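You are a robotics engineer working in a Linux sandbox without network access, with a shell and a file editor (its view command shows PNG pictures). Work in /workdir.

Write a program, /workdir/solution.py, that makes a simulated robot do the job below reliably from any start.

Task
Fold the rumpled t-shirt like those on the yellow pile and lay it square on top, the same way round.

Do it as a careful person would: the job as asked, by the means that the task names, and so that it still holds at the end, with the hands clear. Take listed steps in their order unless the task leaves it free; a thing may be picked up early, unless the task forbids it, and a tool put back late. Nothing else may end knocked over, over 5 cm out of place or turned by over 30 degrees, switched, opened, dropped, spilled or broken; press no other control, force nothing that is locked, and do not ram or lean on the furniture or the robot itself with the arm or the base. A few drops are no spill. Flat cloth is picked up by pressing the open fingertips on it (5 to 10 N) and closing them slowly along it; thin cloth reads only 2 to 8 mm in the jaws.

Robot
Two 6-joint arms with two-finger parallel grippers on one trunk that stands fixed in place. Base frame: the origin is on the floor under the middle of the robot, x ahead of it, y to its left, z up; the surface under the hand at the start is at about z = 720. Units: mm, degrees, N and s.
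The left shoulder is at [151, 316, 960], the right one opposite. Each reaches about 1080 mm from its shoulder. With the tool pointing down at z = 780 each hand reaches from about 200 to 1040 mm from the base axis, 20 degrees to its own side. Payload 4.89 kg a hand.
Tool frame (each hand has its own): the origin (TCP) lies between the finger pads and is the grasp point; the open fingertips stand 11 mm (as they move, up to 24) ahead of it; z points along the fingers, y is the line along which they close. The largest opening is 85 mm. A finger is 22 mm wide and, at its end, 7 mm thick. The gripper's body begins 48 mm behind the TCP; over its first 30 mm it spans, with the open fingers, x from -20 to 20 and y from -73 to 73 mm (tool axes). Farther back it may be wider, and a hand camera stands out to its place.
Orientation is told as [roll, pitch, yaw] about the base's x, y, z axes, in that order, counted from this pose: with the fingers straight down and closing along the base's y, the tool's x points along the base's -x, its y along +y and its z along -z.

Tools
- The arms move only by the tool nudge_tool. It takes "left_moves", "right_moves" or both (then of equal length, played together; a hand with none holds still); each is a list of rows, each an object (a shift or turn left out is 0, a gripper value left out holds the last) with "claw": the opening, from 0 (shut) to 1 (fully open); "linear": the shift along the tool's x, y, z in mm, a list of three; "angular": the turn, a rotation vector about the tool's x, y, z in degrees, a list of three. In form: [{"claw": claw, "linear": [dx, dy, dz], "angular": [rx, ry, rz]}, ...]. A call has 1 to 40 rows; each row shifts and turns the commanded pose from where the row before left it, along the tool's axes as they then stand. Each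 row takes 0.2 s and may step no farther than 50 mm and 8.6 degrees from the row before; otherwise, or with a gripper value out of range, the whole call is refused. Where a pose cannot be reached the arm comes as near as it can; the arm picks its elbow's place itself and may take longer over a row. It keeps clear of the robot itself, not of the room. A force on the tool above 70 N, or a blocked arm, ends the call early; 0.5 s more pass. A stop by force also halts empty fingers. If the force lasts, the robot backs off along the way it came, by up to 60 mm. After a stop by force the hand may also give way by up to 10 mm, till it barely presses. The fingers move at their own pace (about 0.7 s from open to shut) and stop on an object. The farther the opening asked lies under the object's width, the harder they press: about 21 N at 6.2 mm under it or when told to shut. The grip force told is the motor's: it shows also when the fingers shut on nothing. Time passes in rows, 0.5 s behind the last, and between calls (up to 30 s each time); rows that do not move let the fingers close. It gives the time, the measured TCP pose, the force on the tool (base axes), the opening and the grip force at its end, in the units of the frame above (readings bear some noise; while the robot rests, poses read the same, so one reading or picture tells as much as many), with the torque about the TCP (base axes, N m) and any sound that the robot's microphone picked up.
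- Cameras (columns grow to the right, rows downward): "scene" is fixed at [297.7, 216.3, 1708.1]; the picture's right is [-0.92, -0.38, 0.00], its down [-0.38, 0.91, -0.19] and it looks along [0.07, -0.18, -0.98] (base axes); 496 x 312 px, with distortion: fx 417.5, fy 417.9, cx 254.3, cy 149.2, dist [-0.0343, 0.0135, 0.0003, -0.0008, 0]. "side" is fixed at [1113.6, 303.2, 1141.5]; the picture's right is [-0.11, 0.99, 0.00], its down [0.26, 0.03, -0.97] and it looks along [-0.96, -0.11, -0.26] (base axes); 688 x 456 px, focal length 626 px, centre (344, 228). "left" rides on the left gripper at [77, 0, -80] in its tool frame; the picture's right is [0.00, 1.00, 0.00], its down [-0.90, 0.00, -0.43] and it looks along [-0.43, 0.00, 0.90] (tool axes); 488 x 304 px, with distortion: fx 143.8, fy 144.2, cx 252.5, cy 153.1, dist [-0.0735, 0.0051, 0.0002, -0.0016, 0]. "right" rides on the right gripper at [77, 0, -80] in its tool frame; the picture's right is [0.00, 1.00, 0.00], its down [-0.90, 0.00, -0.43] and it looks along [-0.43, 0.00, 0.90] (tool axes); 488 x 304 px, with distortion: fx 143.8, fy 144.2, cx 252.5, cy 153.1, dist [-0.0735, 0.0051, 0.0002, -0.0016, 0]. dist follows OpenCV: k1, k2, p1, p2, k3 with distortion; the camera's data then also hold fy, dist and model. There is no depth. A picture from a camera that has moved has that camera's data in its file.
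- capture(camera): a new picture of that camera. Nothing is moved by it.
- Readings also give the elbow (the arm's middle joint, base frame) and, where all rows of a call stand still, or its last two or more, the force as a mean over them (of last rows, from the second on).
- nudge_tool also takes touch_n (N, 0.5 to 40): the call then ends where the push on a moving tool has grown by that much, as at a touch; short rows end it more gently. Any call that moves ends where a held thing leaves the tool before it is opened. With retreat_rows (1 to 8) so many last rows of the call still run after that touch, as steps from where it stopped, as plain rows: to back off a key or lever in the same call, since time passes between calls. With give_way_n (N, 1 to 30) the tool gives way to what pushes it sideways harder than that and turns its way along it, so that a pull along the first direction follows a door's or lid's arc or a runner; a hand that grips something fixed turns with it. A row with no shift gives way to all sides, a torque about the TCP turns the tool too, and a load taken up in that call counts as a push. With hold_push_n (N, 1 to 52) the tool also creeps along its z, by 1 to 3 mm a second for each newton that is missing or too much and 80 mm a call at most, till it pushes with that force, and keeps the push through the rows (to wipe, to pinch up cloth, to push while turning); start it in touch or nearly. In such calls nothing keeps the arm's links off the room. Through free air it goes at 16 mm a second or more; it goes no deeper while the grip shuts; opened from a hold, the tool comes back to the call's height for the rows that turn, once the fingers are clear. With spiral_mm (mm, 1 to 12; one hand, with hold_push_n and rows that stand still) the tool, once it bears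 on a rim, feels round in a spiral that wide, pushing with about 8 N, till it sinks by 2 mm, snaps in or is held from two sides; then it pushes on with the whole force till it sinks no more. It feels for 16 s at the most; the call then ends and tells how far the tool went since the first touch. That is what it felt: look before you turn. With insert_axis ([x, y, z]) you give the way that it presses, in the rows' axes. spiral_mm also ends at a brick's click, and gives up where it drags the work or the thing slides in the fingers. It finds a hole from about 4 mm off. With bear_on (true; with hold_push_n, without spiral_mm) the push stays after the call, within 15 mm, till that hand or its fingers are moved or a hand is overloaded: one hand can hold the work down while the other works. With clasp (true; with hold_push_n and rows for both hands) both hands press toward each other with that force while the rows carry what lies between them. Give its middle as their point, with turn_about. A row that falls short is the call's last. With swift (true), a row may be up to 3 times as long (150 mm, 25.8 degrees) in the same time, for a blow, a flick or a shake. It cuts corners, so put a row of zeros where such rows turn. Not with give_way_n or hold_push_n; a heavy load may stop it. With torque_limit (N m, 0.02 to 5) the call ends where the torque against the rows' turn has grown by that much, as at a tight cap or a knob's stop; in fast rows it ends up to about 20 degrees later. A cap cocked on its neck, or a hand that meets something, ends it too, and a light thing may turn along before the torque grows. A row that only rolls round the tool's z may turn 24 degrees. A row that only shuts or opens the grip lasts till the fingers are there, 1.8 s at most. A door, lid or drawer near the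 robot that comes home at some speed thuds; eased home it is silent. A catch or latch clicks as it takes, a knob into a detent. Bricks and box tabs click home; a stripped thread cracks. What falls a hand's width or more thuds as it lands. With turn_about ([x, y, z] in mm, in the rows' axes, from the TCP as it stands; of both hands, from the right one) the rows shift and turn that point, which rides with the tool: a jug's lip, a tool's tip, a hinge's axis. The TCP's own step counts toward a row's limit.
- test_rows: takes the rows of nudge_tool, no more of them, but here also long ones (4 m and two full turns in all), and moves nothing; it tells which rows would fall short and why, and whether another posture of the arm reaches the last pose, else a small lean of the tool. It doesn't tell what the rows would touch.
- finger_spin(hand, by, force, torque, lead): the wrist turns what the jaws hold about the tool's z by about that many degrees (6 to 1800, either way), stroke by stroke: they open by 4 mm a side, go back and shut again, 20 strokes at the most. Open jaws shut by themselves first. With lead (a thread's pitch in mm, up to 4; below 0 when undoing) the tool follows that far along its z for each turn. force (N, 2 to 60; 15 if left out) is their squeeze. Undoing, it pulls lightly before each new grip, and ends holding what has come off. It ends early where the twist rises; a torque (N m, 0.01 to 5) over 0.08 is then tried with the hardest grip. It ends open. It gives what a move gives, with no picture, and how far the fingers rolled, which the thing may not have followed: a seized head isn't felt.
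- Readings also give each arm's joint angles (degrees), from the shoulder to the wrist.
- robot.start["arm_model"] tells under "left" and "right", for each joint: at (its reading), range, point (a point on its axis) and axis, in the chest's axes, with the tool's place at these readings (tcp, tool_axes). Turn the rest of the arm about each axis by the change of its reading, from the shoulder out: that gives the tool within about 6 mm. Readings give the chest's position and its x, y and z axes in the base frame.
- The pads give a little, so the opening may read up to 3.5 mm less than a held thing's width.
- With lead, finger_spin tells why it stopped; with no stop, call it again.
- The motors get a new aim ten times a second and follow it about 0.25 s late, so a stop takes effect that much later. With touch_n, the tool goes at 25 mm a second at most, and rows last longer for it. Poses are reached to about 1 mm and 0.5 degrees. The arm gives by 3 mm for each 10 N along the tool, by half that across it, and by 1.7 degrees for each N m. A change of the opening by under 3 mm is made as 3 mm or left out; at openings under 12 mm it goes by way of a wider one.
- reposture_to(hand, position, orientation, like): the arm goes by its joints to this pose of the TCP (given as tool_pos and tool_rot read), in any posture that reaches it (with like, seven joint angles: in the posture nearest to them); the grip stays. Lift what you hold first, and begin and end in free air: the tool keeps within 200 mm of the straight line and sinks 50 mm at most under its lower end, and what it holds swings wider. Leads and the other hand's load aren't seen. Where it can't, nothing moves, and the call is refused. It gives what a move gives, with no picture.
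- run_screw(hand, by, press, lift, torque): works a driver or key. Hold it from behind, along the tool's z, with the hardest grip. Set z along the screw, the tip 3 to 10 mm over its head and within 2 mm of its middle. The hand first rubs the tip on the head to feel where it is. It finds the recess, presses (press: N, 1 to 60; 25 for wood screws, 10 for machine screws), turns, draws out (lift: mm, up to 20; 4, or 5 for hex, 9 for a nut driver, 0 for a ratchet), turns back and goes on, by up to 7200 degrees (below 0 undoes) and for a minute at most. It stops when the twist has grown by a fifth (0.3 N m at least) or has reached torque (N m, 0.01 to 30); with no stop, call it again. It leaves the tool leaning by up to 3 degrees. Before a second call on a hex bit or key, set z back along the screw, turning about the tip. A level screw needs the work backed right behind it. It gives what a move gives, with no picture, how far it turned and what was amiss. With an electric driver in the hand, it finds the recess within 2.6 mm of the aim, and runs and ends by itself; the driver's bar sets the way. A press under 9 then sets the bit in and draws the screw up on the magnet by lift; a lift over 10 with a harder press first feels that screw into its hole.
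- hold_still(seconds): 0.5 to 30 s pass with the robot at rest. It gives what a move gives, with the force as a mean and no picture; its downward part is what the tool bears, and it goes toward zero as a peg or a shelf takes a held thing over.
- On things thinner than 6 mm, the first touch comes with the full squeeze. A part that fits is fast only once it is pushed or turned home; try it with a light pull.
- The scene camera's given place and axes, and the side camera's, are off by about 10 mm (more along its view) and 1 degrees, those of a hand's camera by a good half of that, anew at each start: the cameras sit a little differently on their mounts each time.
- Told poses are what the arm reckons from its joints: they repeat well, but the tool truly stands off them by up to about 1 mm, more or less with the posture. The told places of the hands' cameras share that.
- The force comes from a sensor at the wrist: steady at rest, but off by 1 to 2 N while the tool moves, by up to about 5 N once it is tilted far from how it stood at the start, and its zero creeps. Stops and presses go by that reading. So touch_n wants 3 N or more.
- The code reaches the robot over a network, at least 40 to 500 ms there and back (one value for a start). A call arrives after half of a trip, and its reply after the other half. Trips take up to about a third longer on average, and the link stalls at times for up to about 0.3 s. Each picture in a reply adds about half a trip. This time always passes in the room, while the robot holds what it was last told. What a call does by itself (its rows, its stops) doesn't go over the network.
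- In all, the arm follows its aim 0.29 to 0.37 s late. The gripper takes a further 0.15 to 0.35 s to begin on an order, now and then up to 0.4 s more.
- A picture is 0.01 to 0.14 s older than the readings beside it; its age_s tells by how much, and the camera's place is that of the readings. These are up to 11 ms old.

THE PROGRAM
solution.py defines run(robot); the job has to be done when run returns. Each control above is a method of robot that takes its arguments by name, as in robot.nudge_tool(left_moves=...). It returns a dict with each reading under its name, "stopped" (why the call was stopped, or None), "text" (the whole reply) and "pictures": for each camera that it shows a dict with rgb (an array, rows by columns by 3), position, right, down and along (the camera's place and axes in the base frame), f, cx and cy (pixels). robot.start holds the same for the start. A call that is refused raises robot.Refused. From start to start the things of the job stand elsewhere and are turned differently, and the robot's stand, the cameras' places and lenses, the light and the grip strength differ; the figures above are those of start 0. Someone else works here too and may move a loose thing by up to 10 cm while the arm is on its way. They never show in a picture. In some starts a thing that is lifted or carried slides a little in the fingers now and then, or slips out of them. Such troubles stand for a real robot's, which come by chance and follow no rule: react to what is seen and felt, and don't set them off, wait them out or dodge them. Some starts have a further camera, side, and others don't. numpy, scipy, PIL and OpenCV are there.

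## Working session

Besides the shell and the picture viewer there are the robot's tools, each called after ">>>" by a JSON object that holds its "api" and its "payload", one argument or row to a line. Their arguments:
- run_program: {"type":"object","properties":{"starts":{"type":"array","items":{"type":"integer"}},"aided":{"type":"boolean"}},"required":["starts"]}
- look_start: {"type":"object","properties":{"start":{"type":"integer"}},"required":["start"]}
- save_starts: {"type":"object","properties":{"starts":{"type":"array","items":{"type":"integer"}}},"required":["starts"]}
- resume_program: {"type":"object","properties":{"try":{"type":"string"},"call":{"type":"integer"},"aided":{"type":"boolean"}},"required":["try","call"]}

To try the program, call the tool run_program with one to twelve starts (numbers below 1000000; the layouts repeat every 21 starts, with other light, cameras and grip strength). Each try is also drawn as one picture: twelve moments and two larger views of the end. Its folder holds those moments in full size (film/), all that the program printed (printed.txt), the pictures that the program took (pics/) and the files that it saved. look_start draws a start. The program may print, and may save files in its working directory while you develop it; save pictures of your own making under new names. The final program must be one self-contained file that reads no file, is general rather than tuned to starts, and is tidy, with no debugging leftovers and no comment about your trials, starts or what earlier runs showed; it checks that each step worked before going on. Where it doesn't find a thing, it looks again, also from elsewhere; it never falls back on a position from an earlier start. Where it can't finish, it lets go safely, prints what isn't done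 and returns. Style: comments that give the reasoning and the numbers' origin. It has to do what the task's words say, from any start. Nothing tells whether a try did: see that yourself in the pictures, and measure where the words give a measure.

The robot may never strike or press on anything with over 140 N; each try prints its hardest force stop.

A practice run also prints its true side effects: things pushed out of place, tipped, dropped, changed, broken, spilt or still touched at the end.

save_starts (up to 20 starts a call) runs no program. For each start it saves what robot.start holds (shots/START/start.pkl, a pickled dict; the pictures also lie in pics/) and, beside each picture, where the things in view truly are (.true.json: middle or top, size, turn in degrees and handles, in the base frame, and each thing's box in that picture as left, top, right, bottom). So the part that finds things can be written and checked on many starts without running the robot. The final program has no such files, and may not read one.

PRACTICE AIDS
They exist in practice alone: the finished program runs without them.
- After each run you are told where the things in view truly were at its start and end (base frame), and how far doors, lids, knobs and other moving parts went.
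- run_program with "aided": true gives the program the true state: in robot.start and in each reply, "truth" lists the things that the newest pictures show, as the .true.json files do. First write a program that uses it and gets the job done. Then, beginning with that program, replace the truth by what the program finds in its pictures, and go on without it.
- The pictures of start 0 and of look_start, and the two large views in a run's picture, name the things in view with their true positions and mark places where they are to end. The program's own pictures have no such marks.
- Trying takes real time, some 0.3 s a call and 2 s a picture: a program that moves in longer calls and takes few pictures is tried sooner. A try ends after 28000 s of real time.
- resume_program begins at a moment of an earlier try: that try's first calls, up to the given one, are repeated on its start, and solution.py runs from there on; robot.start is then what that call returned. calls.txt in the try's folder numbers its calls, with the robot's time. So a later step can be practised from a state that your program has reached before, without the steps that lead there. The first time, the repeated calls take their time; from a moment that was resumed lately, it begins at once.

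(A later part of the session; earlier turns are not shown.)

```bash
cd /workdir && cat dev/core1.py && cat dev/e3.py && cat show.py mont.py
```

```text
import numpy as np, time, pickle, cv2
from scipy.spatial.transform import Rotation as Rot
R0=np.diag([-1.,1,-1]); HANDS=('left','right'); TZ=720.; SIDE=dict(left=1,right=-1)
LOG=open('log.txt','a')
def log(*a): print(*a,file=LOG,flush=True)
def rot(rpy): return Rot.from_euler('xyz',rpy,degrees=True).as_matrix()@R0
def A(*a): return np.array(a,float)
def unit(v): return v/np.linalg.norm(v)
def ang(v): return np.degrees(np.arctan2(v[1],v[0]))
def dirn(a): return A(np.cos(np.radians(a)),np.sin(np.radians(a)))
def wrap(a): return (a+180)%360-180
def project(p,P):
    c=(np.asarray(P,float)-p['position'])@np.array([p['right'],p['down'],p['along']]).T
    z=np.maximum(c[...,2],1e-3); x=c[...,0]/z;y=c[...,1]/z
    k1,k2,p1,p2,k3=p.get('dist',np.zeros(5)); r2=x*x+y*y
    k=1+k1*r2+k2*r2*r2+k3*r2**3
    u=p['f']*(x*k+2*p1*x*y+p2*(r2+2*x*x))+p['cx'];v=p.get('fy',p['f'])*(y*k+p1*(r2+2*y*y)+2*p2*x*y)+p['cy']
    bad=(c[...,2]<1)|(r2>9)
    return np.where(bad,-1e3,u),np.where(bad,-1e3,v)
RES=2.;X1=1300;Y1=700
GX,GY=np.meshgrid(np.arange(X1,100,-RES),np.arange(Y1,-700,-RES),indexing='ij')
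def ortho(p,z=722):
    u,v=project(p,np.stack([GX,GY,np.full_like(GX,z)],-1))
    return cv2.remap(p['rgb'],u.astype(np.float32),v.astype(np.float32),cv2.INTER_CUBIC)
def yellow(im):
    f=im.astype(float)+1;r,g,b=f[...,0],f[...,1],f[...,2]
    return (r>g*1.08)&(b<0.62*g)&(g>0.55*r)&(r>35)
def blob(m,near):
    n,l,st,c=cv2.connectedComponentsWithStats(cv2.morphologyEx(m.astype(np.uint8),cv2.MORPH_OPEN,np.ones((2,2),np.uint8)))
    best=None
    for i in range(1,n):
        if st[i,4]<500: continue
        P=np.stack([GX[l==i],GY[l==i]],1); d=np.linalg.norm(P-near,axis=1).min()
        if best is None or d<best[0]: best=(d,P)
    return best[1]
def base(h): return A(60,420*SIDE[h],960)
def heading(h,p):
    d=p[:2]-base(h)[:2]; return ang(d)+SIDE[h]*np.degrees(np.arcsin(min(1,134/np.linalg.norm(d))))
def stretch(h,p,z):
    w=p-266*z; u=dirn(heading(h,w)); n=SIDE[h]*A(u[1],-u[0],0)
    return np.linalg.norm(w-100*SIDE[h]*unit(np.cross(n,z))-134*n-base(h))
def pose(h,p,yaw,pitch=0,roll=0):
    """pitch about the closing axis, roll about tool x; leans outward where the reach needs it"""
    R=rot([roll,pitch,yaw]); u=unit(p[:2]-base(h)[:2]); ax=A(u[1],-u[0],0)
    lim=795 if p[2]>850 else 810
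    for lean in range(0,70,2):
        L=Rot.from_rotvec(ax*lean,degrees=True).as_matrix()@R
        if stretch(h,p,L[:,2])<lim: break
    return L
class Rig:
    def __init__(s,r):
        s.r=r; s.o=r.start; s.n=0; s.t0=time.time(); s.truth=r.start.get('truth')
        s.a={}
        for h in HANDS:
            rpy=s.o[h+'_tool_rot']; ph=heading(h,s.p(h)); s.a[h]=A(ph+wrap(rpy[2]-ph),0,0)
    def p(s,h): return np.array(s.o[h+'_tool_pos'])+24*s.R(h)[:,2]
    def R(s,h): return rot(s.o[h+'_tool_rot'])
    def shirt(s):
        for t in s.truth or []:
            if t['name']=='tour t-shirt': return t
    def keys(s): t=s.shirt(); return np.array(t['own_corners']+[t['neck']])
    def note(s,what,o):
        s.n+=1; s.truth=o.get('truth',s.truth)
        if 't' in o: s.o=o
        o_=s.o
        log(f"#{s.n} {what} t={o_['t']} w={time.time()-s.t0:.0f}",(o.get('stopped') or '')[:75],*[f"{h[0]}:{np.round(o_[h+'_tool_pos']).astype(int).tolist()} {np.round(o_[h+'_tool_rot']).astype(int).tolist()} o{o_[h+'_opening']} g{o_[h+'_grasp_force']} F{o_[h+'_contact_force']}".replace(', ',',') for h in HANDS])
        extra=[l for l in o['text'].split('\n') if not l.startswith(('stop','t:','left_','right_','chest','left joints','right joints','taken'))]
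        if extra: log('    ',extra)
    def tr(s):
        t=s.shirt()
        if t: log('   truth',str(s.keys().astype(int).tolist()).replace(' ',''),t['lies_open'],t['top_z'])
    def move(s,step=46,turn=8.3,name='move',**k):
        """k[hand] = list of (pos,angles,claw[,rows]); legs are played together."""
        ways={h:k.pop(h) for h in HANDS if h in k}
        ways={h:(w if isinstance(w,list) else [w]) for h,w in ways.items()}
        cur={h:(s.p(h),s.a[h],s.R(h)) for h in ways}; rows={h:[] for h in ways}
        for i in range(max(map(len,ways.values()))):
            n=1;leg={}
            for h,w in ways.items():
                wp=w[i] if i<len(w) else (None,None,None)
                p=cur[h][0] if wp[0] is None else np.array(wp[0],float)
                a=cur[h][1] if wp[1] is None else np.r_[wp[1],0,0][:3]
                n=int(max(n,np.ceil(np.linalg.norm(p-cur[h][0])/step),np.ceil(np.linalg.norm(a-cur[h][1])/turn),wp[3] if len(wp)>3 else 0))
                leg[h]=(p,a,wp[2])
            for h,(p,a,c) in leg.items():
                p0,a0,Rc=cur[h]
                for j in range(1,n+1):
                    Rn=pose(h,p0+(p-p0)*j/n,*(a0+(a-a0)*j/n))
                    rv=Rot.from_matrix(Rc.T@Rn).as_rotvec(degrees=True); rv*=min(1,(turn+.2)/max(np.linalg.norm(rv),1e-9))
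                    Rn=Rc@Rot.from_rotvec(rv,degrees=True).as_matrix()
                    row=dict(linear=(Rc.T@((p-p0)/n-24*(Rn[:,2]-Rc[:,2]))).tolist(),angular=rv.tolist())
                    if c is not None: row['claw']=c
                    rows[h].append(row);Rc=Rc@Rot.from_rotvec(rv,degrees=True).as_matrix()
                cur[h]=(p,a,Rc)
        N=len(next(iter(rows.values())))
        for a in range(0,N,40):
            o=s.r.nudge_tool(**{h+'_moves':r[a:a+40] for h,r in rows.items()},**k)
            s.note(f'{name}[{min(40,N-a)}]',o)
            if o['stopped']: break
        for h in ways: s.a[h]=cur[h][1]
        return o
    def rows(s,name,**k):
        o=s.r.nudge_tool(**k); s.note(name,o); return o
    def look(s,c,tag=''):
        o=s.r.capture(camera=c); s.n+=1; s.truth=o.get('truth',s.truth)
        p=o['pictures'][c]; log(f'#{s.n} look',c,tag)
        pickle.dump(dict(p=p,truth=s.truth,o={k:v for k,v in s.o.items() if k!='pictures'}),open(f'look_{tag}_{s.n:03d}_{c}.pkl','wb'))
        return p
    def pinch(s,spots,w=0.5,n=6,force=7,hi=800):
        """spots[hand]=(xy,yaw)"""
        s.move(name='hover',**{h:[((*xy,hi),yaw,w),((*xy,722),None,None)] for h,(xy,yaw) in spots.items()})
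        s.rows('pinch',hold_push_n=force,**{h+'_moves':[{}]*2+[dict(claw=max(0,w*(1-(i+1)/n))) for i in range(n)] for h in spots})
    def pair(s,legs,**k):
        """legs: (mid xy, z, direction from right to left hand, span[,rows])"""
        a0=ang(s.p('left')-s.p('right'))
        return s.move(**{h:[((*(A(*l[0])+SIDE[h]*dirn(l[2])*l[3]/2),l[1]),s.a[h]+A(wrap(l[2]-a0),0,0),None,*l[4:]) for l in legs] for h in HANDS},**k)
    def span(s): return np.linalg.norm(s.p('left')-s.p('right'))
    def mid(s): return (s.p('left')+s.p('right'))/2
    def letgo(s,hands=HANDS,w=.6):
        s.move(name='letgo',**{h:[(None,None,w,4),(s.p(h)+A(0,0,90),None,None)] for h in hands})
    def survey(s,tag):
        s.move(name='view',left=[((350,520,1000),(0,0),1)],right=[((590,60,1060),(0,10),1)])
        r=s.look('right',tag); s.tr(); return r
VAR={374:(0,0),443:(1,0),391:(2,0),361:(3,0),449:(0,1),353:(1,1),375:(2,1),400:(3,1),370:(0,2),478:(1,2)}
YC=115
def tip(b,h,holder,tag):
    p=b.look(h,tag); b.tr()
    m=yellow(ortho(p))&(GY>-170)&(GY<380)&(GX>200)&(GX<850)
    P=blob(m,A(520,130)); d=np.linalg.norm(P-b.p(holder)[:2],axis=1); far=P[d>d.max()-25].mean(0); log('far',far,d.max())
    return far
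def taut(b,hi):
    m=b.mid(); a=ang(b.p('left')-b.p('right'))
    b.pair([(m[:2],m[2],a,hi)],touch_n=3,name='taut'); log('span',b.span())
def take(b,P,Q,inset,off=A(0,0),**k):
    if P[1]<Q[1]: P,Q=Q,P
    u=unit(P-Q); a=ang(u)
    b.pinch({'left':(P-u*inset+off,a-180),'right':(Q+u*inset+off,a)},**k)
def fold(b,src,dst,d,w,roll,lift=0.7,zend=730):
    """src,dst by hand; d = direction of the fold's travel"""
    line=ang(src['left']-src['right']); yaw={}
    for h in HANDS:
        want=line-180 if h=='left' else line
        yaw[h]=want+(ang(d)-90-want+90)%180-90
    b.pinch({h:(src[h],yaw[h]) for h in HANDS},w=w)
    ways={}
    for h in HANDS:
        r=np.linalg.norm(dst[h]-src[h])/2; sg=-np.sign(dirn(yaw[h]+90)@d)
        ways[h]=[((*(src[h]+(dst[h]-src[h])*(1-np.cos(t))/2),722+(zend-722)*t/np.pi+lift*r*np.sin(t)),(yaw[h],0,sg*roll*t/np.pi),None) for t in np.linspace(0,np.pi,9)[1:]]
    b.move(name='fold',step=35,**ways)
    b.move(name='letgo',**{h:[(None,None,.25,4),(b.p(h)+A(*(d*25),8),None,None,2),(b.p(h)+A(*(d*35),90),(yaw[h],0,0),None)] for h in HANDS})
def close(b,c,tag,z=900):
    b.move(name='view',left=[((350,520,1000),(0,0),1)],right=[((c[0]+20,c[1],z),(0,15),1)])
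    b.look('right',tag); b.tr()
def run(robot):
    b=Rig(robot); t=b.shirt(); c=A(*t['centre'])
    if int(c[0]) not in VAR:
        for p in [(700,-100,1100),(850,-100,1000),(900,-100,950)]:
            b.move(left=[((400,500,1050),0,1)],right=[(p,0,1)]); b.look('right','x'); log(b.truth)
        return
    fin,sv=VAR[int(c[0])]; log('variant',fin,sv)
    b.move(right=[((400,-300,1050),0,1)]); b.look('right','p')
    pile=[x for x in b.truth if x['name'].startswith('folded')][0]; log(pile)
    b.move(right=[((c[0],c[1],930),0,1),((c[0],c[1],800),0,1)],left=[((400,520,1050),0,1)])
    b.move(name='shut',right=(None,None,0,3))
    b.move(right=[((c[0],c[1],980),None,None),((520,250,1045),None,None),((520,-70,840),None,None)],left=[(None,None,None),(None,None,None),((480,280,980),0,None)])
    far=tip(b,'left','right','a')
    b.pinch({'left':(far,-90)})
    b.move(name='open',right=[(None,None,1,3),((450,-300,1000),None,None),(None,None,None),((400,-400,1000),None,None),((480,-30,980),0,None)],left=[(None,None,None),(b.p('left')+A(0,0,150),None,None),((520,100,1180),None,None),((520,0,1280),None,None),((520,450,980),None,None)])
    far=tip(b,'right','left','b')
    b.pinch({'right':(far,90)})
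    b.pair([((480,180),1000,90,440),((420,YC),1080,90,540)])
    taut(b,620); L=b.span()
    b.pair([((520,YC-30),990,90,L-10),((740,YC-30),735,90,L-10)])
    b.letgo(); b.survey('d')
    K=b.keys()[:,:2]; take(b,K[2],K[3],22)
    m=b.mid(); a=ang(b.p('left')-b.p('right'))
    b.pair([(m[:2],900,a,b.span()),((650,YC),1080,90,440),((760,YC),1115,90,490)])
    taut(b,560); L=b.span()
    b.pair([((660,YC),1035,90,L-10),((350,YC),735,90,L-10)])
    b.letgo(); b.survey('f')
    K=b.keys()[:,:2]; take(b,K[0],K[1],15,unit(K[4]-(K[0]+K[1])/2)*10)
    m=b.mid(); a=ang(b.p('left')-b.p('right'))
    b.pair([(m[:2]-A(80,0),900,a,b.span()),((350,YC),1190,90,320)])
    taut(b,380); L=b.span()
    b.pair([((440,YC),1110,90,L-8),((750,YC),735,90,L-8)])
    b.letgo(); b.survey('h')
    K=b.keys()[:,:2]; O=(K[0]+K[1])/2; U=unit(K[4]-O); V=A(U[1],-U[0]); O=K[4]-U*472
    W=lambda u,v: O+U*u+V*v
    inset,w,roll=[(10,.5,0),(10,.4,35),(2,.45,20)][sv]
    for sg in (-1,1):
        S=K[2] if (K[2]-O)@V*sg>0 else K[3]; su,sv_=(S-O)@U,(S-O)@V*sg
        H=K[0] if (K[0]-O)@V*sg>0 else K[1]; hv=(H-O)@V*sg
        near='left' if V[1]*sg>0 else 'right'; farh='right' if near=='left' else 'left'
        su-=3; sv_-=inset+12; hv-=inset
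        fold(b,{near:W(su,sg*sv_),farh:W(22,sg*hv)},{near:W(su,sg*(222-sv_)),farh:W(22,sg*(222-hv))},-sg*V,w,roll)
        b.survey('s%d'%(sg+1))
    if fin in (0,3):
        fold(b,{'left':W(inset,88),'right':W(inset,-88)},{'left':W(465-inset,88),'right':W(465-inset,-88)},U,w,roll,zend=738)
    elif fin==1:
        fold(b,{'left':W(455-inset,88),'right':W(455-inset,-88)},{'left':W(25+inset,88),'right':W(25+inset,-88)},-U,w,roll,zend=738)
    if fin!=2: close(b,W(240,0)+U*(120 if fin!=1 else -120),'k')
    C=A(*pile['centre'][:2]); th=pile['yaw']+90; T=dirn(th); zt=784
    if fin==0:
        take(b,W(250,85),W(250,-85),0,w=.55); m=b.mid()
        b.pair([(m[:2]+U*60,860,ang(V),172),(m[:2]+U*150,1050,ang(V),175),(C+T*170,1045,th+90,175),(C+T*60,zt+170,th+90,175),(C-T*108,zt+8,th+90,175)],step=40)
    elif fin==3:
        take(b,W(445,85),W(445,-85),0,w=.6); m=b.mid()
        b.pair([(m[:2]-U*60,860,ang(V),172),(m[:2]-U*100,1050,ang(V),175),(C-T*130,1030,th+90,175),(C-T*50,zt+170,th+90,175),(C+T*90,zt+8,th+90,175)],step=40)
    elif fin==1:
        take(b,W(35,85),W(35,-85),0,w=.6); m=b.mid()
        b.pair([(m[:2]+U*60,860,ang(V),172),(m[:2]+U*100,1050,ang(V),175),(C-T*130,1030,th+90,175),(C-T*50,zt+170,th+90,175),(C+T*90,zt+8,th+90,175)],step=40)
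    else:
        take(b,W(445,85),W(445,-85),0,w=.5); m=b.mid()
        b.pair([(m[:2]-U*60,860,ang(V),172),(m[:2]-U*300,1250,ang(V),175),(C+T*140,1250,th+90,175),(C+T*60,zt+380,th+90,175),(C-T*120,zt+215,th+90,175),(C-T*20,zt+160,th+90,175),(C+T*90,zt+12,th+90,175)],step=40)
    b.look('side','m')
    b.letgo(w=.35)
    close(b,C,'z',960); b.look('side','z')
    b.move(right=[((C[0],C[1]+200,830),(0,0,-45),1)]); b.look('right','y')
import sys,glob,pickle,cv2,numpy as np
sys.path.insert(0,'dev')
from core1 import *
from mont import mont
# usage: show.py out cols scale mode files...   mode: raw|ortho
out,cols,scale,mode=sys.argv[1],int(sys.argv[2]),float(sys.argv[3]),sys.argv[4]
ims=[];labs=[]
for f in sys.argv[5:]:
    d=pickle.load(open(f,'rb'));p=d['p']
    t=[x for x in d.get('truth') or [] if x['name']=='tour t-shirt']
    pts=np.array(t[0]['own_corners']+[t[0]['neck']]) if t else []
    if mode=='raw' or 'side' in f:
        im=p['rgb'][...,::-1].copy(); k=1
        if 'side' in f: k=0.72; im=cv2.resize(im,None,fx=k,fy=k,interpolation=cv2.INTER_AREA)
        uv=np.stack(project(p,pts),1)*k if len(pts) else []
    else:
        im=ortho(p)[150:560,100:600,::-1].copy()
        uv=[((Y1-q[1])/RES-100,(X1-q[0])/RES-150) for q in pts]
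    for q,n in zip(uv,'HHSSN'): cv2.putText(im,n,(int(q[0])-4,int(q[1])+4),0,0.4,(255,0,0),1)
    ims.append(im);labs.append(f.replace('runs/','').replace('.pkl','').replace('look_',''))
cv2.imwrite(out,mont(ims,cols,scale,labs))
import sys,cv2,numpy as np
def mont(ims,cols,scale=1.0,labels=None):
    ims=[cv2.resize(i,None,fx=scale,fy=scale,interpolation=cv2.INTER_AREA if scale<1 else cv2.INTER_CUBIC) if scale!=1 else i.copy() for i in ims]
    ims=[i if i.ndim==3 else cv2.cvtColor(i,cv2.COLOR_GRAY2BGR) for i in ims]
    h=max(i.shape[0] for i in ims);w=max(i.shape[1] for i in ims)
    rows=(len(ims)+cols-1)//cols
    out=np.zeros((rows*h,cols*w,3),np.uint8)
    for k,i in enumerate(ims):
        if labels: 
            cv2.putText(i,str(labels[k]),(3,14),0,0.5,(0,0,0),3);cv2.putText(i,str(labels[k]),(3,14),0,0.5,(255,255,255),1)
        out[k//cols*h:k//cols*h+i.shape[0],k%cols*w:k%cols*w+i.shape[1]]=i
    return out
if __name__=='__main__':
    out,cols,scale=sys.argv[1],int(sys.argv[2]),float(sys.argv[3])
    fs=sys.argv[4:]
    cv2.imwrite(out,mont([cv2.imread(f) for f in fs],cols,scale,['/'.join(f.split('/')[-3:]).replace('pics/','').replace('.png','') for f in fs]))
```

```bash
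cd /workdir && python3 show.py tmp/a.png 4 0.8 o runs/006_start*/look_d_*right.pkl && python3 show.py tmp/b.png 4 0.8 o runs/006_start*/look_f_*right.pkl && python3 show.py tmp/c.png 4 0.8 o runs/006_start*/look_h_*right.pkl; ls runs/006_start1 runs/007_start3; cat dev/e2.py
```

```text
runs/006_start1:
calls.txt
film
film.png
log.txt
look_a_004_right.pkl
look_b_008_left.pkl
look_c_013_side.pkl
look_d_017_left.pkl
look_d_018_right.pkl
look_e_023_side.pkl
look_f_027_left.pkl
look_f_028_right.pkl
look_g_033_side.pkl
look_h_037_left.pkl
look_h_038_right.pkl
pics
printed.txt
solution.py

runs/007_start3:
calls.txt
film
film.png
log.txt
look_a_006_left.pkl
look_b_010_right.pkl
look_d_018_right.pkl
look_f_026_right.pkl
look_h_034_right.pkl
look_k_054_right.pkl
look_m_058_side.pkl
look_p_002_right.pkl
look_s0_040_right.pkl
look_s2_048_right.pkl
look_y_064_right.pkl
look_z_061_right.pkl
look_z_062_side.pkl
pics
printed.txt
solution.py
def tip(b,h,holder,tag):
    p=b.look(h,tag); b.tr()
    m=yellow(ortho(p))&(GY>-170)&(GY<380)&(GX>200)&(GX<850)
    P=blob(m,A(520,100)); d=np.linalg.norm(P-b.p(holder)[:2],axis=1); far=P[d>d.max()-25].mean(0); log('far',far,d.max())
    return far
def taut(b,lo,hi):
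    m=b.mid(); a=ang(b.p('left')-b.p('right'))
    b.pair([(m[:2],m[2],a,hi)],touch_n=4,name='taut'); log('span',b.span())
def take(b,P,Q,inset,off=A(0,0)):
    if P[1]<Q[1]: P,Q=Q,P
    u=unit(P-Q); a=ang(u)
    b.pinch({'left':(P-u*inset+off,a-180),'right':(Q+u*inset+off,a)})
def run(robot):
    b=Rig(robot); t=b.shirt(); c=A(*t['centre'])
    b.move(left=[((c[0],c[1],950),0,1),((c[0],c[1],825),0,1)],right=[((450,-350,1100),0,1)])
    b.move(name='shut',left=(None,None,0))
    b.move(left=[((c[0],c[1],1000),None,None),((520,-40,1070),None,None),((520,280,860),None,None)],right=[(None,None,None),(None,None,None),((480,-100,1000),0,None)])
    far=tip(b,'right','left','a')
    b.pinch({'right':(far,90)})
    b.move(name='open',left=[(None,None,1,3),((400,500,1000),None,None),(None,None,None),((400,600,1000),None,None),((450,250,1000),0,None)],right=[(None,None,None),(b.p('right')+A(0,0,150),None,None),((520,100,1200),None,None),((520,200,1300),None,None),((520,-250,1000),None,None)])
    far=tip(b,'left','right','b')
    b.pinch({'left':(far,-90)})
    b.pair([((600,50),1000,90,440),((720,100),1100,90,480)])
    taut(b,480,620); L=b.span()
    b.look('side','c'); b.tr()
    b.pair([((600,100),1000,90,L-10),((330,100),760,90,L-10)])
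    b.letgo(); b.survey('d')
    K=b.keys()[:,:2]; take(b,K[2],K[3],22)
    m=b.mid(); a=ang(b.p('left')-b.p('right'))
    b.pair([(m[:2],900,a,b.span()),((650,100),1080,90,380),((760,100),1140,90,400)])
    taut(b,400,560); L=b.span()
    b.look('side','e'); b.tr()
    b.pair([((660,100),1060,90,L-10),((330,100),760,90,L-10)])
    b.letgo(); b.survey('f')
    K=b.keys()[:,:2]; take(b,K[0],K[1],15,unit(K[4]-(K[0]+K[1])/2)*15)
    m=b.mid(); a=ang(b.p('left')-b.p('right'))
    b.pair([(m[:2],900,a,b.span()),((760,100),1200,90,250)])
    taut(b,250,400); L=b.span()
    b.look('side','g'); b.tr()
    b.pair([((660,100),1120,90,L-10),((280,100),760,90,L-10)])
    b.letgo(); b.survey('h')
```

View /workdir/tmp/a.png

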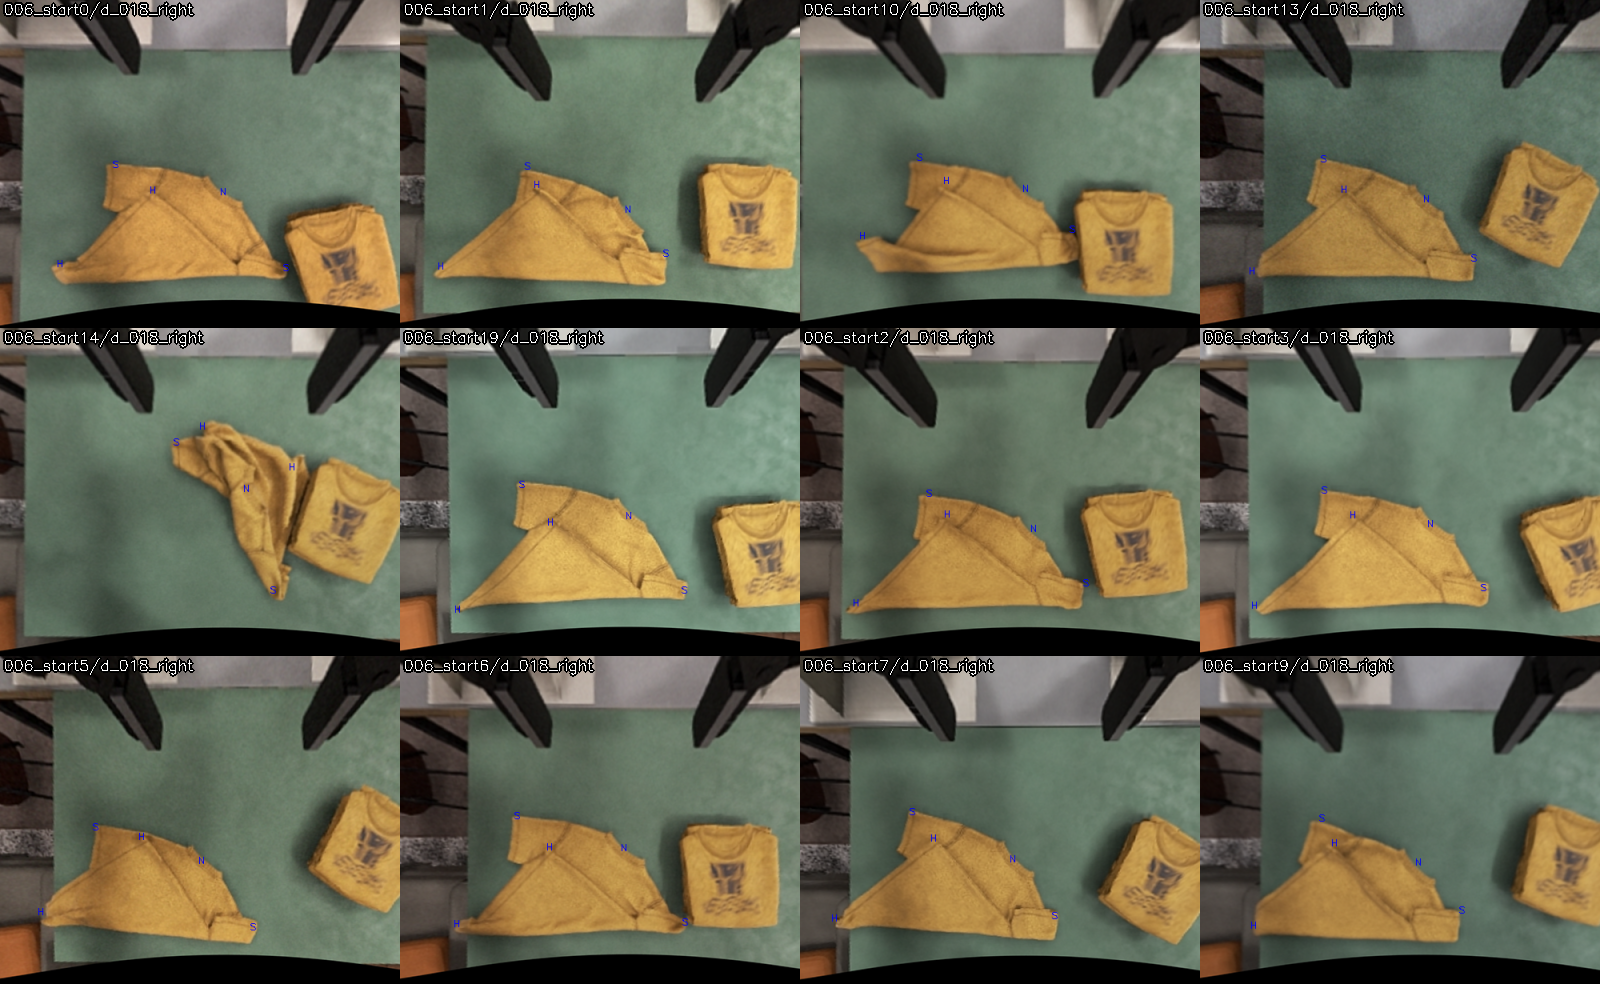

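View /workdir/tmp/b.png

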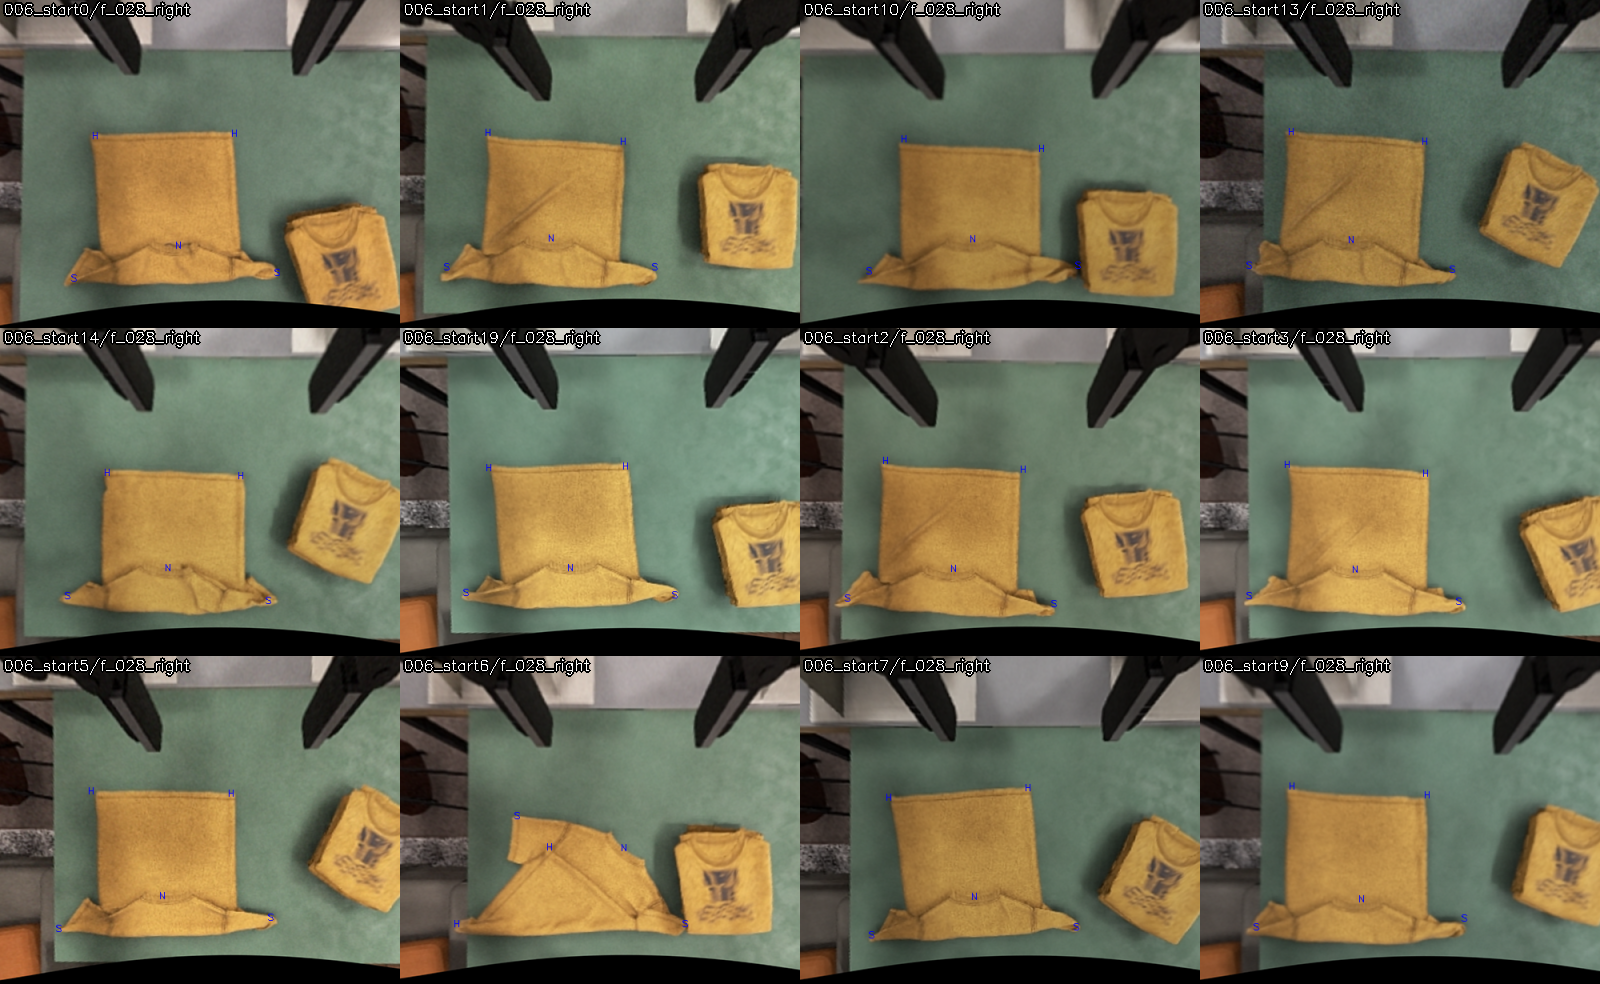

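View /workdir/tmp/c.png

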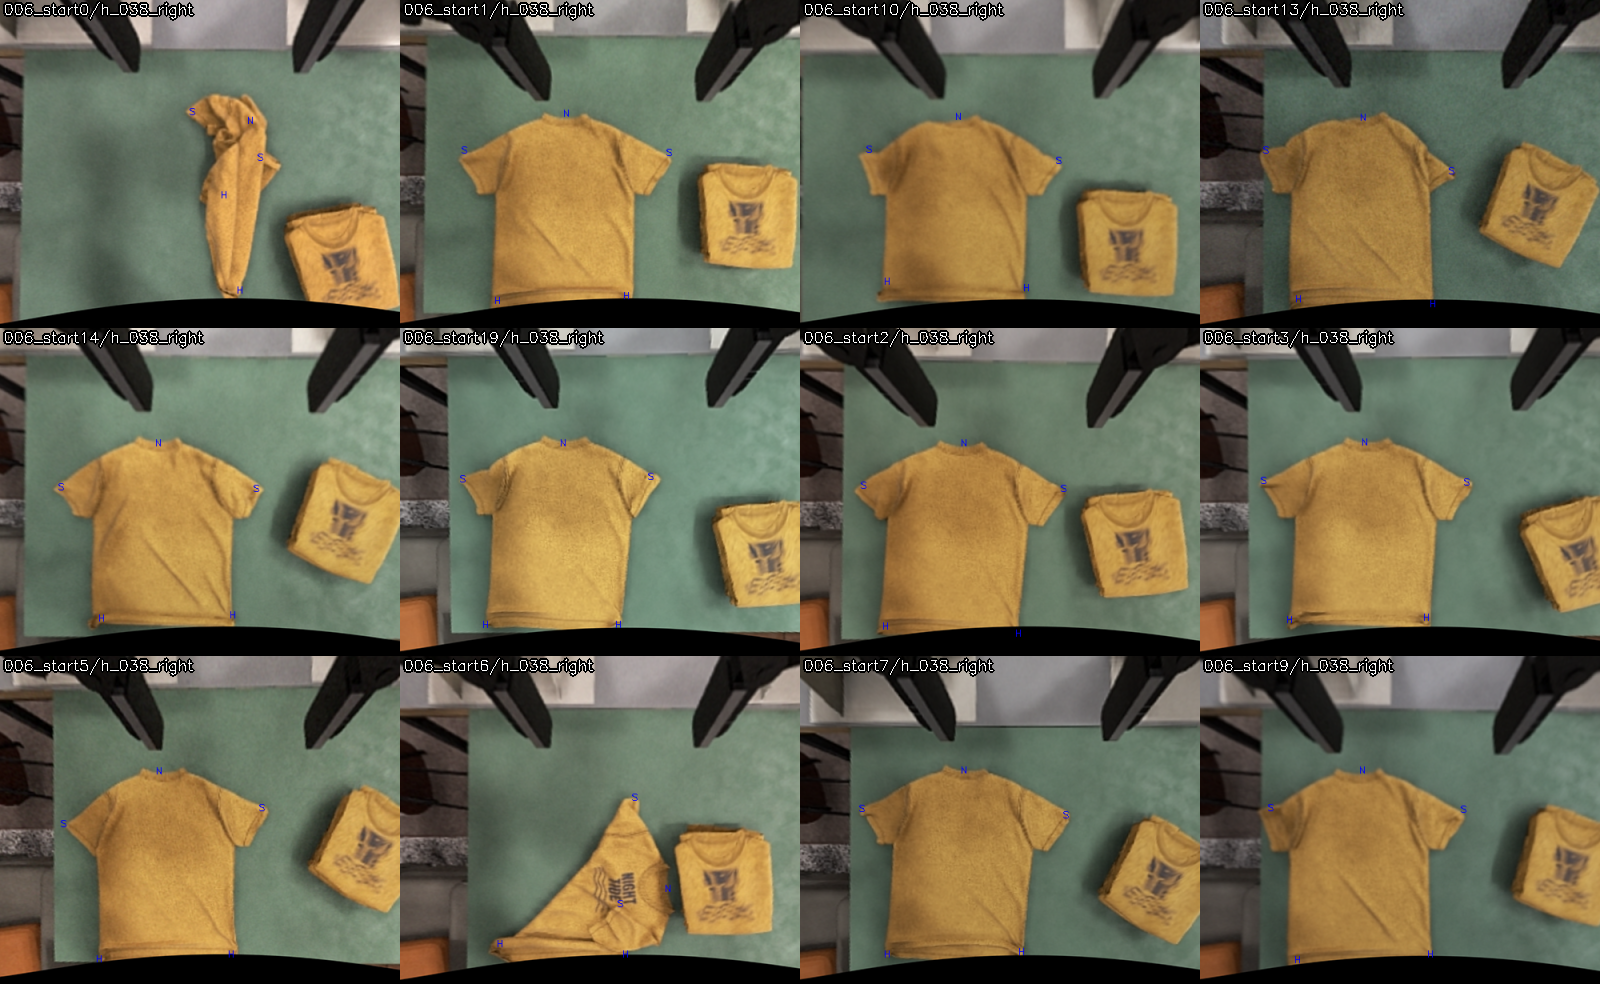

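```bash
cd /workdir && python3 show.py tmp/a.png 4 0.8 o runs/007_start{3,19,1,13}/look_{h,s0,s2}_*right.pkl; python3 show.py tmp/b.png 3 1.1 raw runs/007_start{3,19,1}/look_{k,z,y}_*right.pkl; cat runs/007_start3/log.txt | cut -c1-200 | tail -50
```

```text
   truth [[687,-41,726],[671,283,723],[332,373,734],[340,-144,731],[331,132,722]] 0.8 757.0
#27 hover[14] t=83.2 w=629  l:[661,269,745] [0,0,-87] o42.8 g0.6 F[1.0,0.2,1.0] r:[676,-24,746] [0,0,93] o43.2 g0.1 F[0.1,0.0,0.7]
#28 pinch t=91.0 w=679  l:[661,269,746] [0,0,-87] o6.0 g6.4 F[-1.2,0.4,7.2] r:[676,-24,746] [0,0,93] o3.2 g43.5 F[-0.5,-0.5,6.1]
#29 move[14] t=94.6 w=704  l:[348,276,1210] [0,0,-90] o3.2 g43.5 F[0.6,-1.5,-0.2] r:[350,-42,1210] [0,0,90] o3.2 g43.7 F[-0.1,1.9,-0.8]
#30 taut[1] t=95.9 w=712 stopped in row 1 (left hand): the force on the tool changed by as much as w l:[348,282,1209] [0,-1,-90] o3.2 g43.8 F[0.4,-3.2,0.1] r:[350,-49,1212] [0,0,90] o3.2 g43.7 F[0.3,3
span 330.5772112452117
#31 move[14] t=99.7 w=735  l:[750,280,760] [0,0,-90] o3.2 g43.7 F[-0.2,-3.4,0.5] r:[751,-50,759] [0,0,90] o3.2 g44.1 F[-0.7,3.5,1.0]
#32 letgo[6] t=101.6 w=744  l:[750,282,850] [0,0,-90] o50.8 g0.0 F[0.9,-0.2,0.2] r:[750,-51,848] [0,0,90] o51.6 g0.0 F[0.0,0.4,-0.6]
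#33 view[11] t=104.6 w=746  l:[350,518,1024] [0,0,0] o85.2 g0.1 F[0.2,0.1,-0.1] r:[594,61,1084] [0,10,0] o85.2 g0.0 F[0.9,-0.8,-0.4]
#34 look right h
   truth [[796,-36,722],[770,305,721],[474,298,727],[473,-64,721],[356,128,722]] 0.83 763.0
#35 hover[24] t=110.3 w=754  l:[807,-24,744] [0,0,-179] o43.2 g0.0 F[-0.1,0.1,2.6] r:[476,-42,747] [0,0,1] o42.4 g0.1 F[0.2,0.0,1.2]
#36 pinch t=119.4 w=817  l:[808,-24,746] [0,0,-179] o2.3 g43.9 F[-0.3,0.5,6.3] r:[476,-42,747] [0,0,1] o8.5 g12.7 F[-1.4,-0.7,7.3]
#37 fold[8] t=121.8 w=835  l:[807,73,751] [0,0,-179] o2.3 g44.1 F[0.4,-0.1,1.9] r:[474,80,753] [0,0,1] o8.5 g12.4 F[-0.1,0.1,3.0]
#38 letgo[8] t=124.2 w=849  l:[806,108,840] [0,0,-179] o21.6 g0.1 F[-0.3,0.0,0.1] r:[473,115,842] [0,0,1] o21.6 g0.1 F[-0.3,-0.4,-1.1]
#39 view[22] t=129.3 w=857  l:[349,518,1023] [0,0,0] o85.2 g0.0 F[1.0,0.0,-0.1] r:[593,61,1084] [0,10,0] o85.2 g0.0 F[0.3,-0.2,-0.3]
#40 look right s0
   truth [[811,86,737],[789,295,722],[474,298,728],[472,82,732],[347,115,722]] 0.67 761.0
#41 hover[40] t=134.2 w=864  l:[404,413,937] [-1,0,-154] o42.4 g0.1 F[0.2,0.6,0.7] r:[687,166,966] [0,5,-81] o43.2 g0.1 F[0.0,-0.3,-0.3]
     ['left hand out of reach, approached as far as the arm can: row 20 (row 20: joint 6 at its end (1 is at the shoulder); short by 6.0 mm and 8.0 degrees)']
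#42 hover[6] t=135.2 w=865  l:[404,413,937] [-1,0,-154] o42.4 g0.1 F[0.1,0.9,0.8] r:[684,170,959] [-1,7,-85] o43.2 g0.0 F[0.5,-1.0,0.0]
     ['left hand out of reach, approached as far as the arm can: row 1 (row 1: joint 6 at its end (1 is at the shoulder); short by 8.0 mm and 8.0 degrees)']
#43 pinch t=138.9 w=870  l:[405,413,921] [-1,0,-154] o0.0 g35.4 F[0.2,0.2,0.2] r:[683,172,938] [-1,7,-86] o0.0 g35.6 F[0.5,-1.0,0.4]
#44 fold[14] t=140.8 w=872  l:[446,333,826] [0,0,-120] o0.0 g35.2 F[0.0,0.7,0.8] r:[740,227,852] [-3,7,-114] o0.0 g35.9 F[-0.8,-1.5,0.5]
     ['right hand out of reach, approached as far as the arm can: row 4 (row 4: joint 3 at its end (1 is at the shoulder); short by 22.0 mm and 5.0 degrees)']
#45 letgo[8] t=142.4 w=873  l:[446,333,826] [0,0,-86] o20.8 g0.1 F[0.1,0.8,-0.1] r:[739,226,851] [-4,7,-141] o20.8 g0.1 F[-0.1,-0.6,-0.3]
     ['right hand out of reach, approached as far as the arm can: row 4 (row 4: joint 6 at its end (1 is at the shoulder); short by 1.0 mm and 7.0 degrees)']
#46 view[40] t=144.1 w=876  l:[444,337,830] [0,0,-78] o84.8 g0.0 F[0.6,-0.2,-0.2] r:[740,225,852] [-4,7,-141] o85.2 g0.0 F[-0.5,-0.9,-0.3]
     ['right hand out of reach, approached as far as the arm can: row 1 (row 1: joint 6 at its end (1 is at the shoulder); short by 7.0 mm and 8.0 degrees)']
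#47 view[4] t=145.6 w=877  l:[429,348,849] [0,0,-44] o84.8 g0.1 F[0.8,0.1,-0.2] r:[736,243,873] [-4,9,-125] o85.2 g0.0 F[0.0,-1.7,-0.9]
#48 look right s2
   truth [[811,86,737],[789,295,722],[474,298,728],[472,82,732],[347,115,722]] 0.67 761.0
#49 hover[14] t=149.3 w=881  l:[816,224,746] [0,0,-89] o42.4 g0.1 F[0.3,0.7,0.9] r:[821,45,747] [4,4,-6] o42.4 g0.1 F[0.5,0.1,0.2]
#50 pinch t=157.1 w=923  l:[817,224,745] [0,0,-89] o0.8 g21.8 F[0.4,0.5,6.1] r:[821,45,745] [4,3,-6] o1.6 g44.0 F[1.6,-3.4,7.6]
#51 fold[21] t=162.0 w=955  l:[372,215,760] [0,0,-89] o0.8 g20.5 F[0.6,-0.1,0.5] r:[374,40,762] [0,0,91] o1.2 g44.0 F[0.0,0.4,0.4]
#52 letgo[8] t=164.4 w=966  l:[336,215,849] [0,0,-89] o21.6 g0.1 F[0.3,0.7,0.3] r:[338,40,851] [0,0,91] o21.2 g0.0 F[-0.6,0.3,-0.7]
#53 view[12] t=167.6 w=968  l:[349,519,1025] [0,0,0] o85.2 g0.0 F[0.0,-0.3,-0.6] r:[494,130,923] [0,15,0] o85.2 g0.1 F[0.8,-0.7,-0.4]
#54 look right k
   truth [[386,13,730],[435,202,728],[475,299,727],[469,82,733],[347,116,722]] 0.39 768.0
#55 hover[14] t=171.3 w=973  l:[382,214,746] [0,0,-89] o51.2 g0.4 F[0.5,0.1,1.2] r:[385,44,747] [0,0,91] o51.6 g0.4 F[-0.9,-0.5,4.7]
#56 pinch t=180.4 w=1037  l:[384,214,748] [0,0,-89] o7.5 g6.6 F[-0.1,-0.2,8.4] r:[385,44,750] [-1,0,91] o8.1 g8.3 F[1.2,-0.1,7.0]
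#57 move[34] t=188.0 w=1091  l:[504,-291,816] [0,0,-72] o4.4 g44.1 F[-0.8,-2.1,3.3] r:[558,-460,818] [1,0,108] o4.0 g42.9 F[-3.7,-0.5,9.5]
#58 look side m
#59 letgo[6] t=191.0 w=1116  l:[504,-291,904] [0,0,-72] o29.2 g0.0 F[0.5,0.3,-0.2] r:[557,-458,904] [0,0,108] o30.0 g0.0 F[-0.4,-0.3,-0.2]
#60 view[19] t=195.8 w=1129  l:[346,519,1026] [0,0,0] o85.2 g0.0 F[0.6,-0.2,0.2] r:[474,-402,985] [0,15,0] o85.2 g0.2 F[0.7,0.0,-0.8]
#61 look right z
   truth [[598,-490,784],[512,-309,784],[398,-208,723],[479,-437,802],[516,-395,809]] 0.33 839.0
#62 look side z
#63 move[6] t=197.9 w=1133  l:[346,519,1026] [0,0,0] o85.2 g0.1 F[0.6,0.4,0.5] r:[448,-185,847] [-45,0,0] o85.2 g0.0 F[0.5,3.9,0.2]
#64 look right y
```

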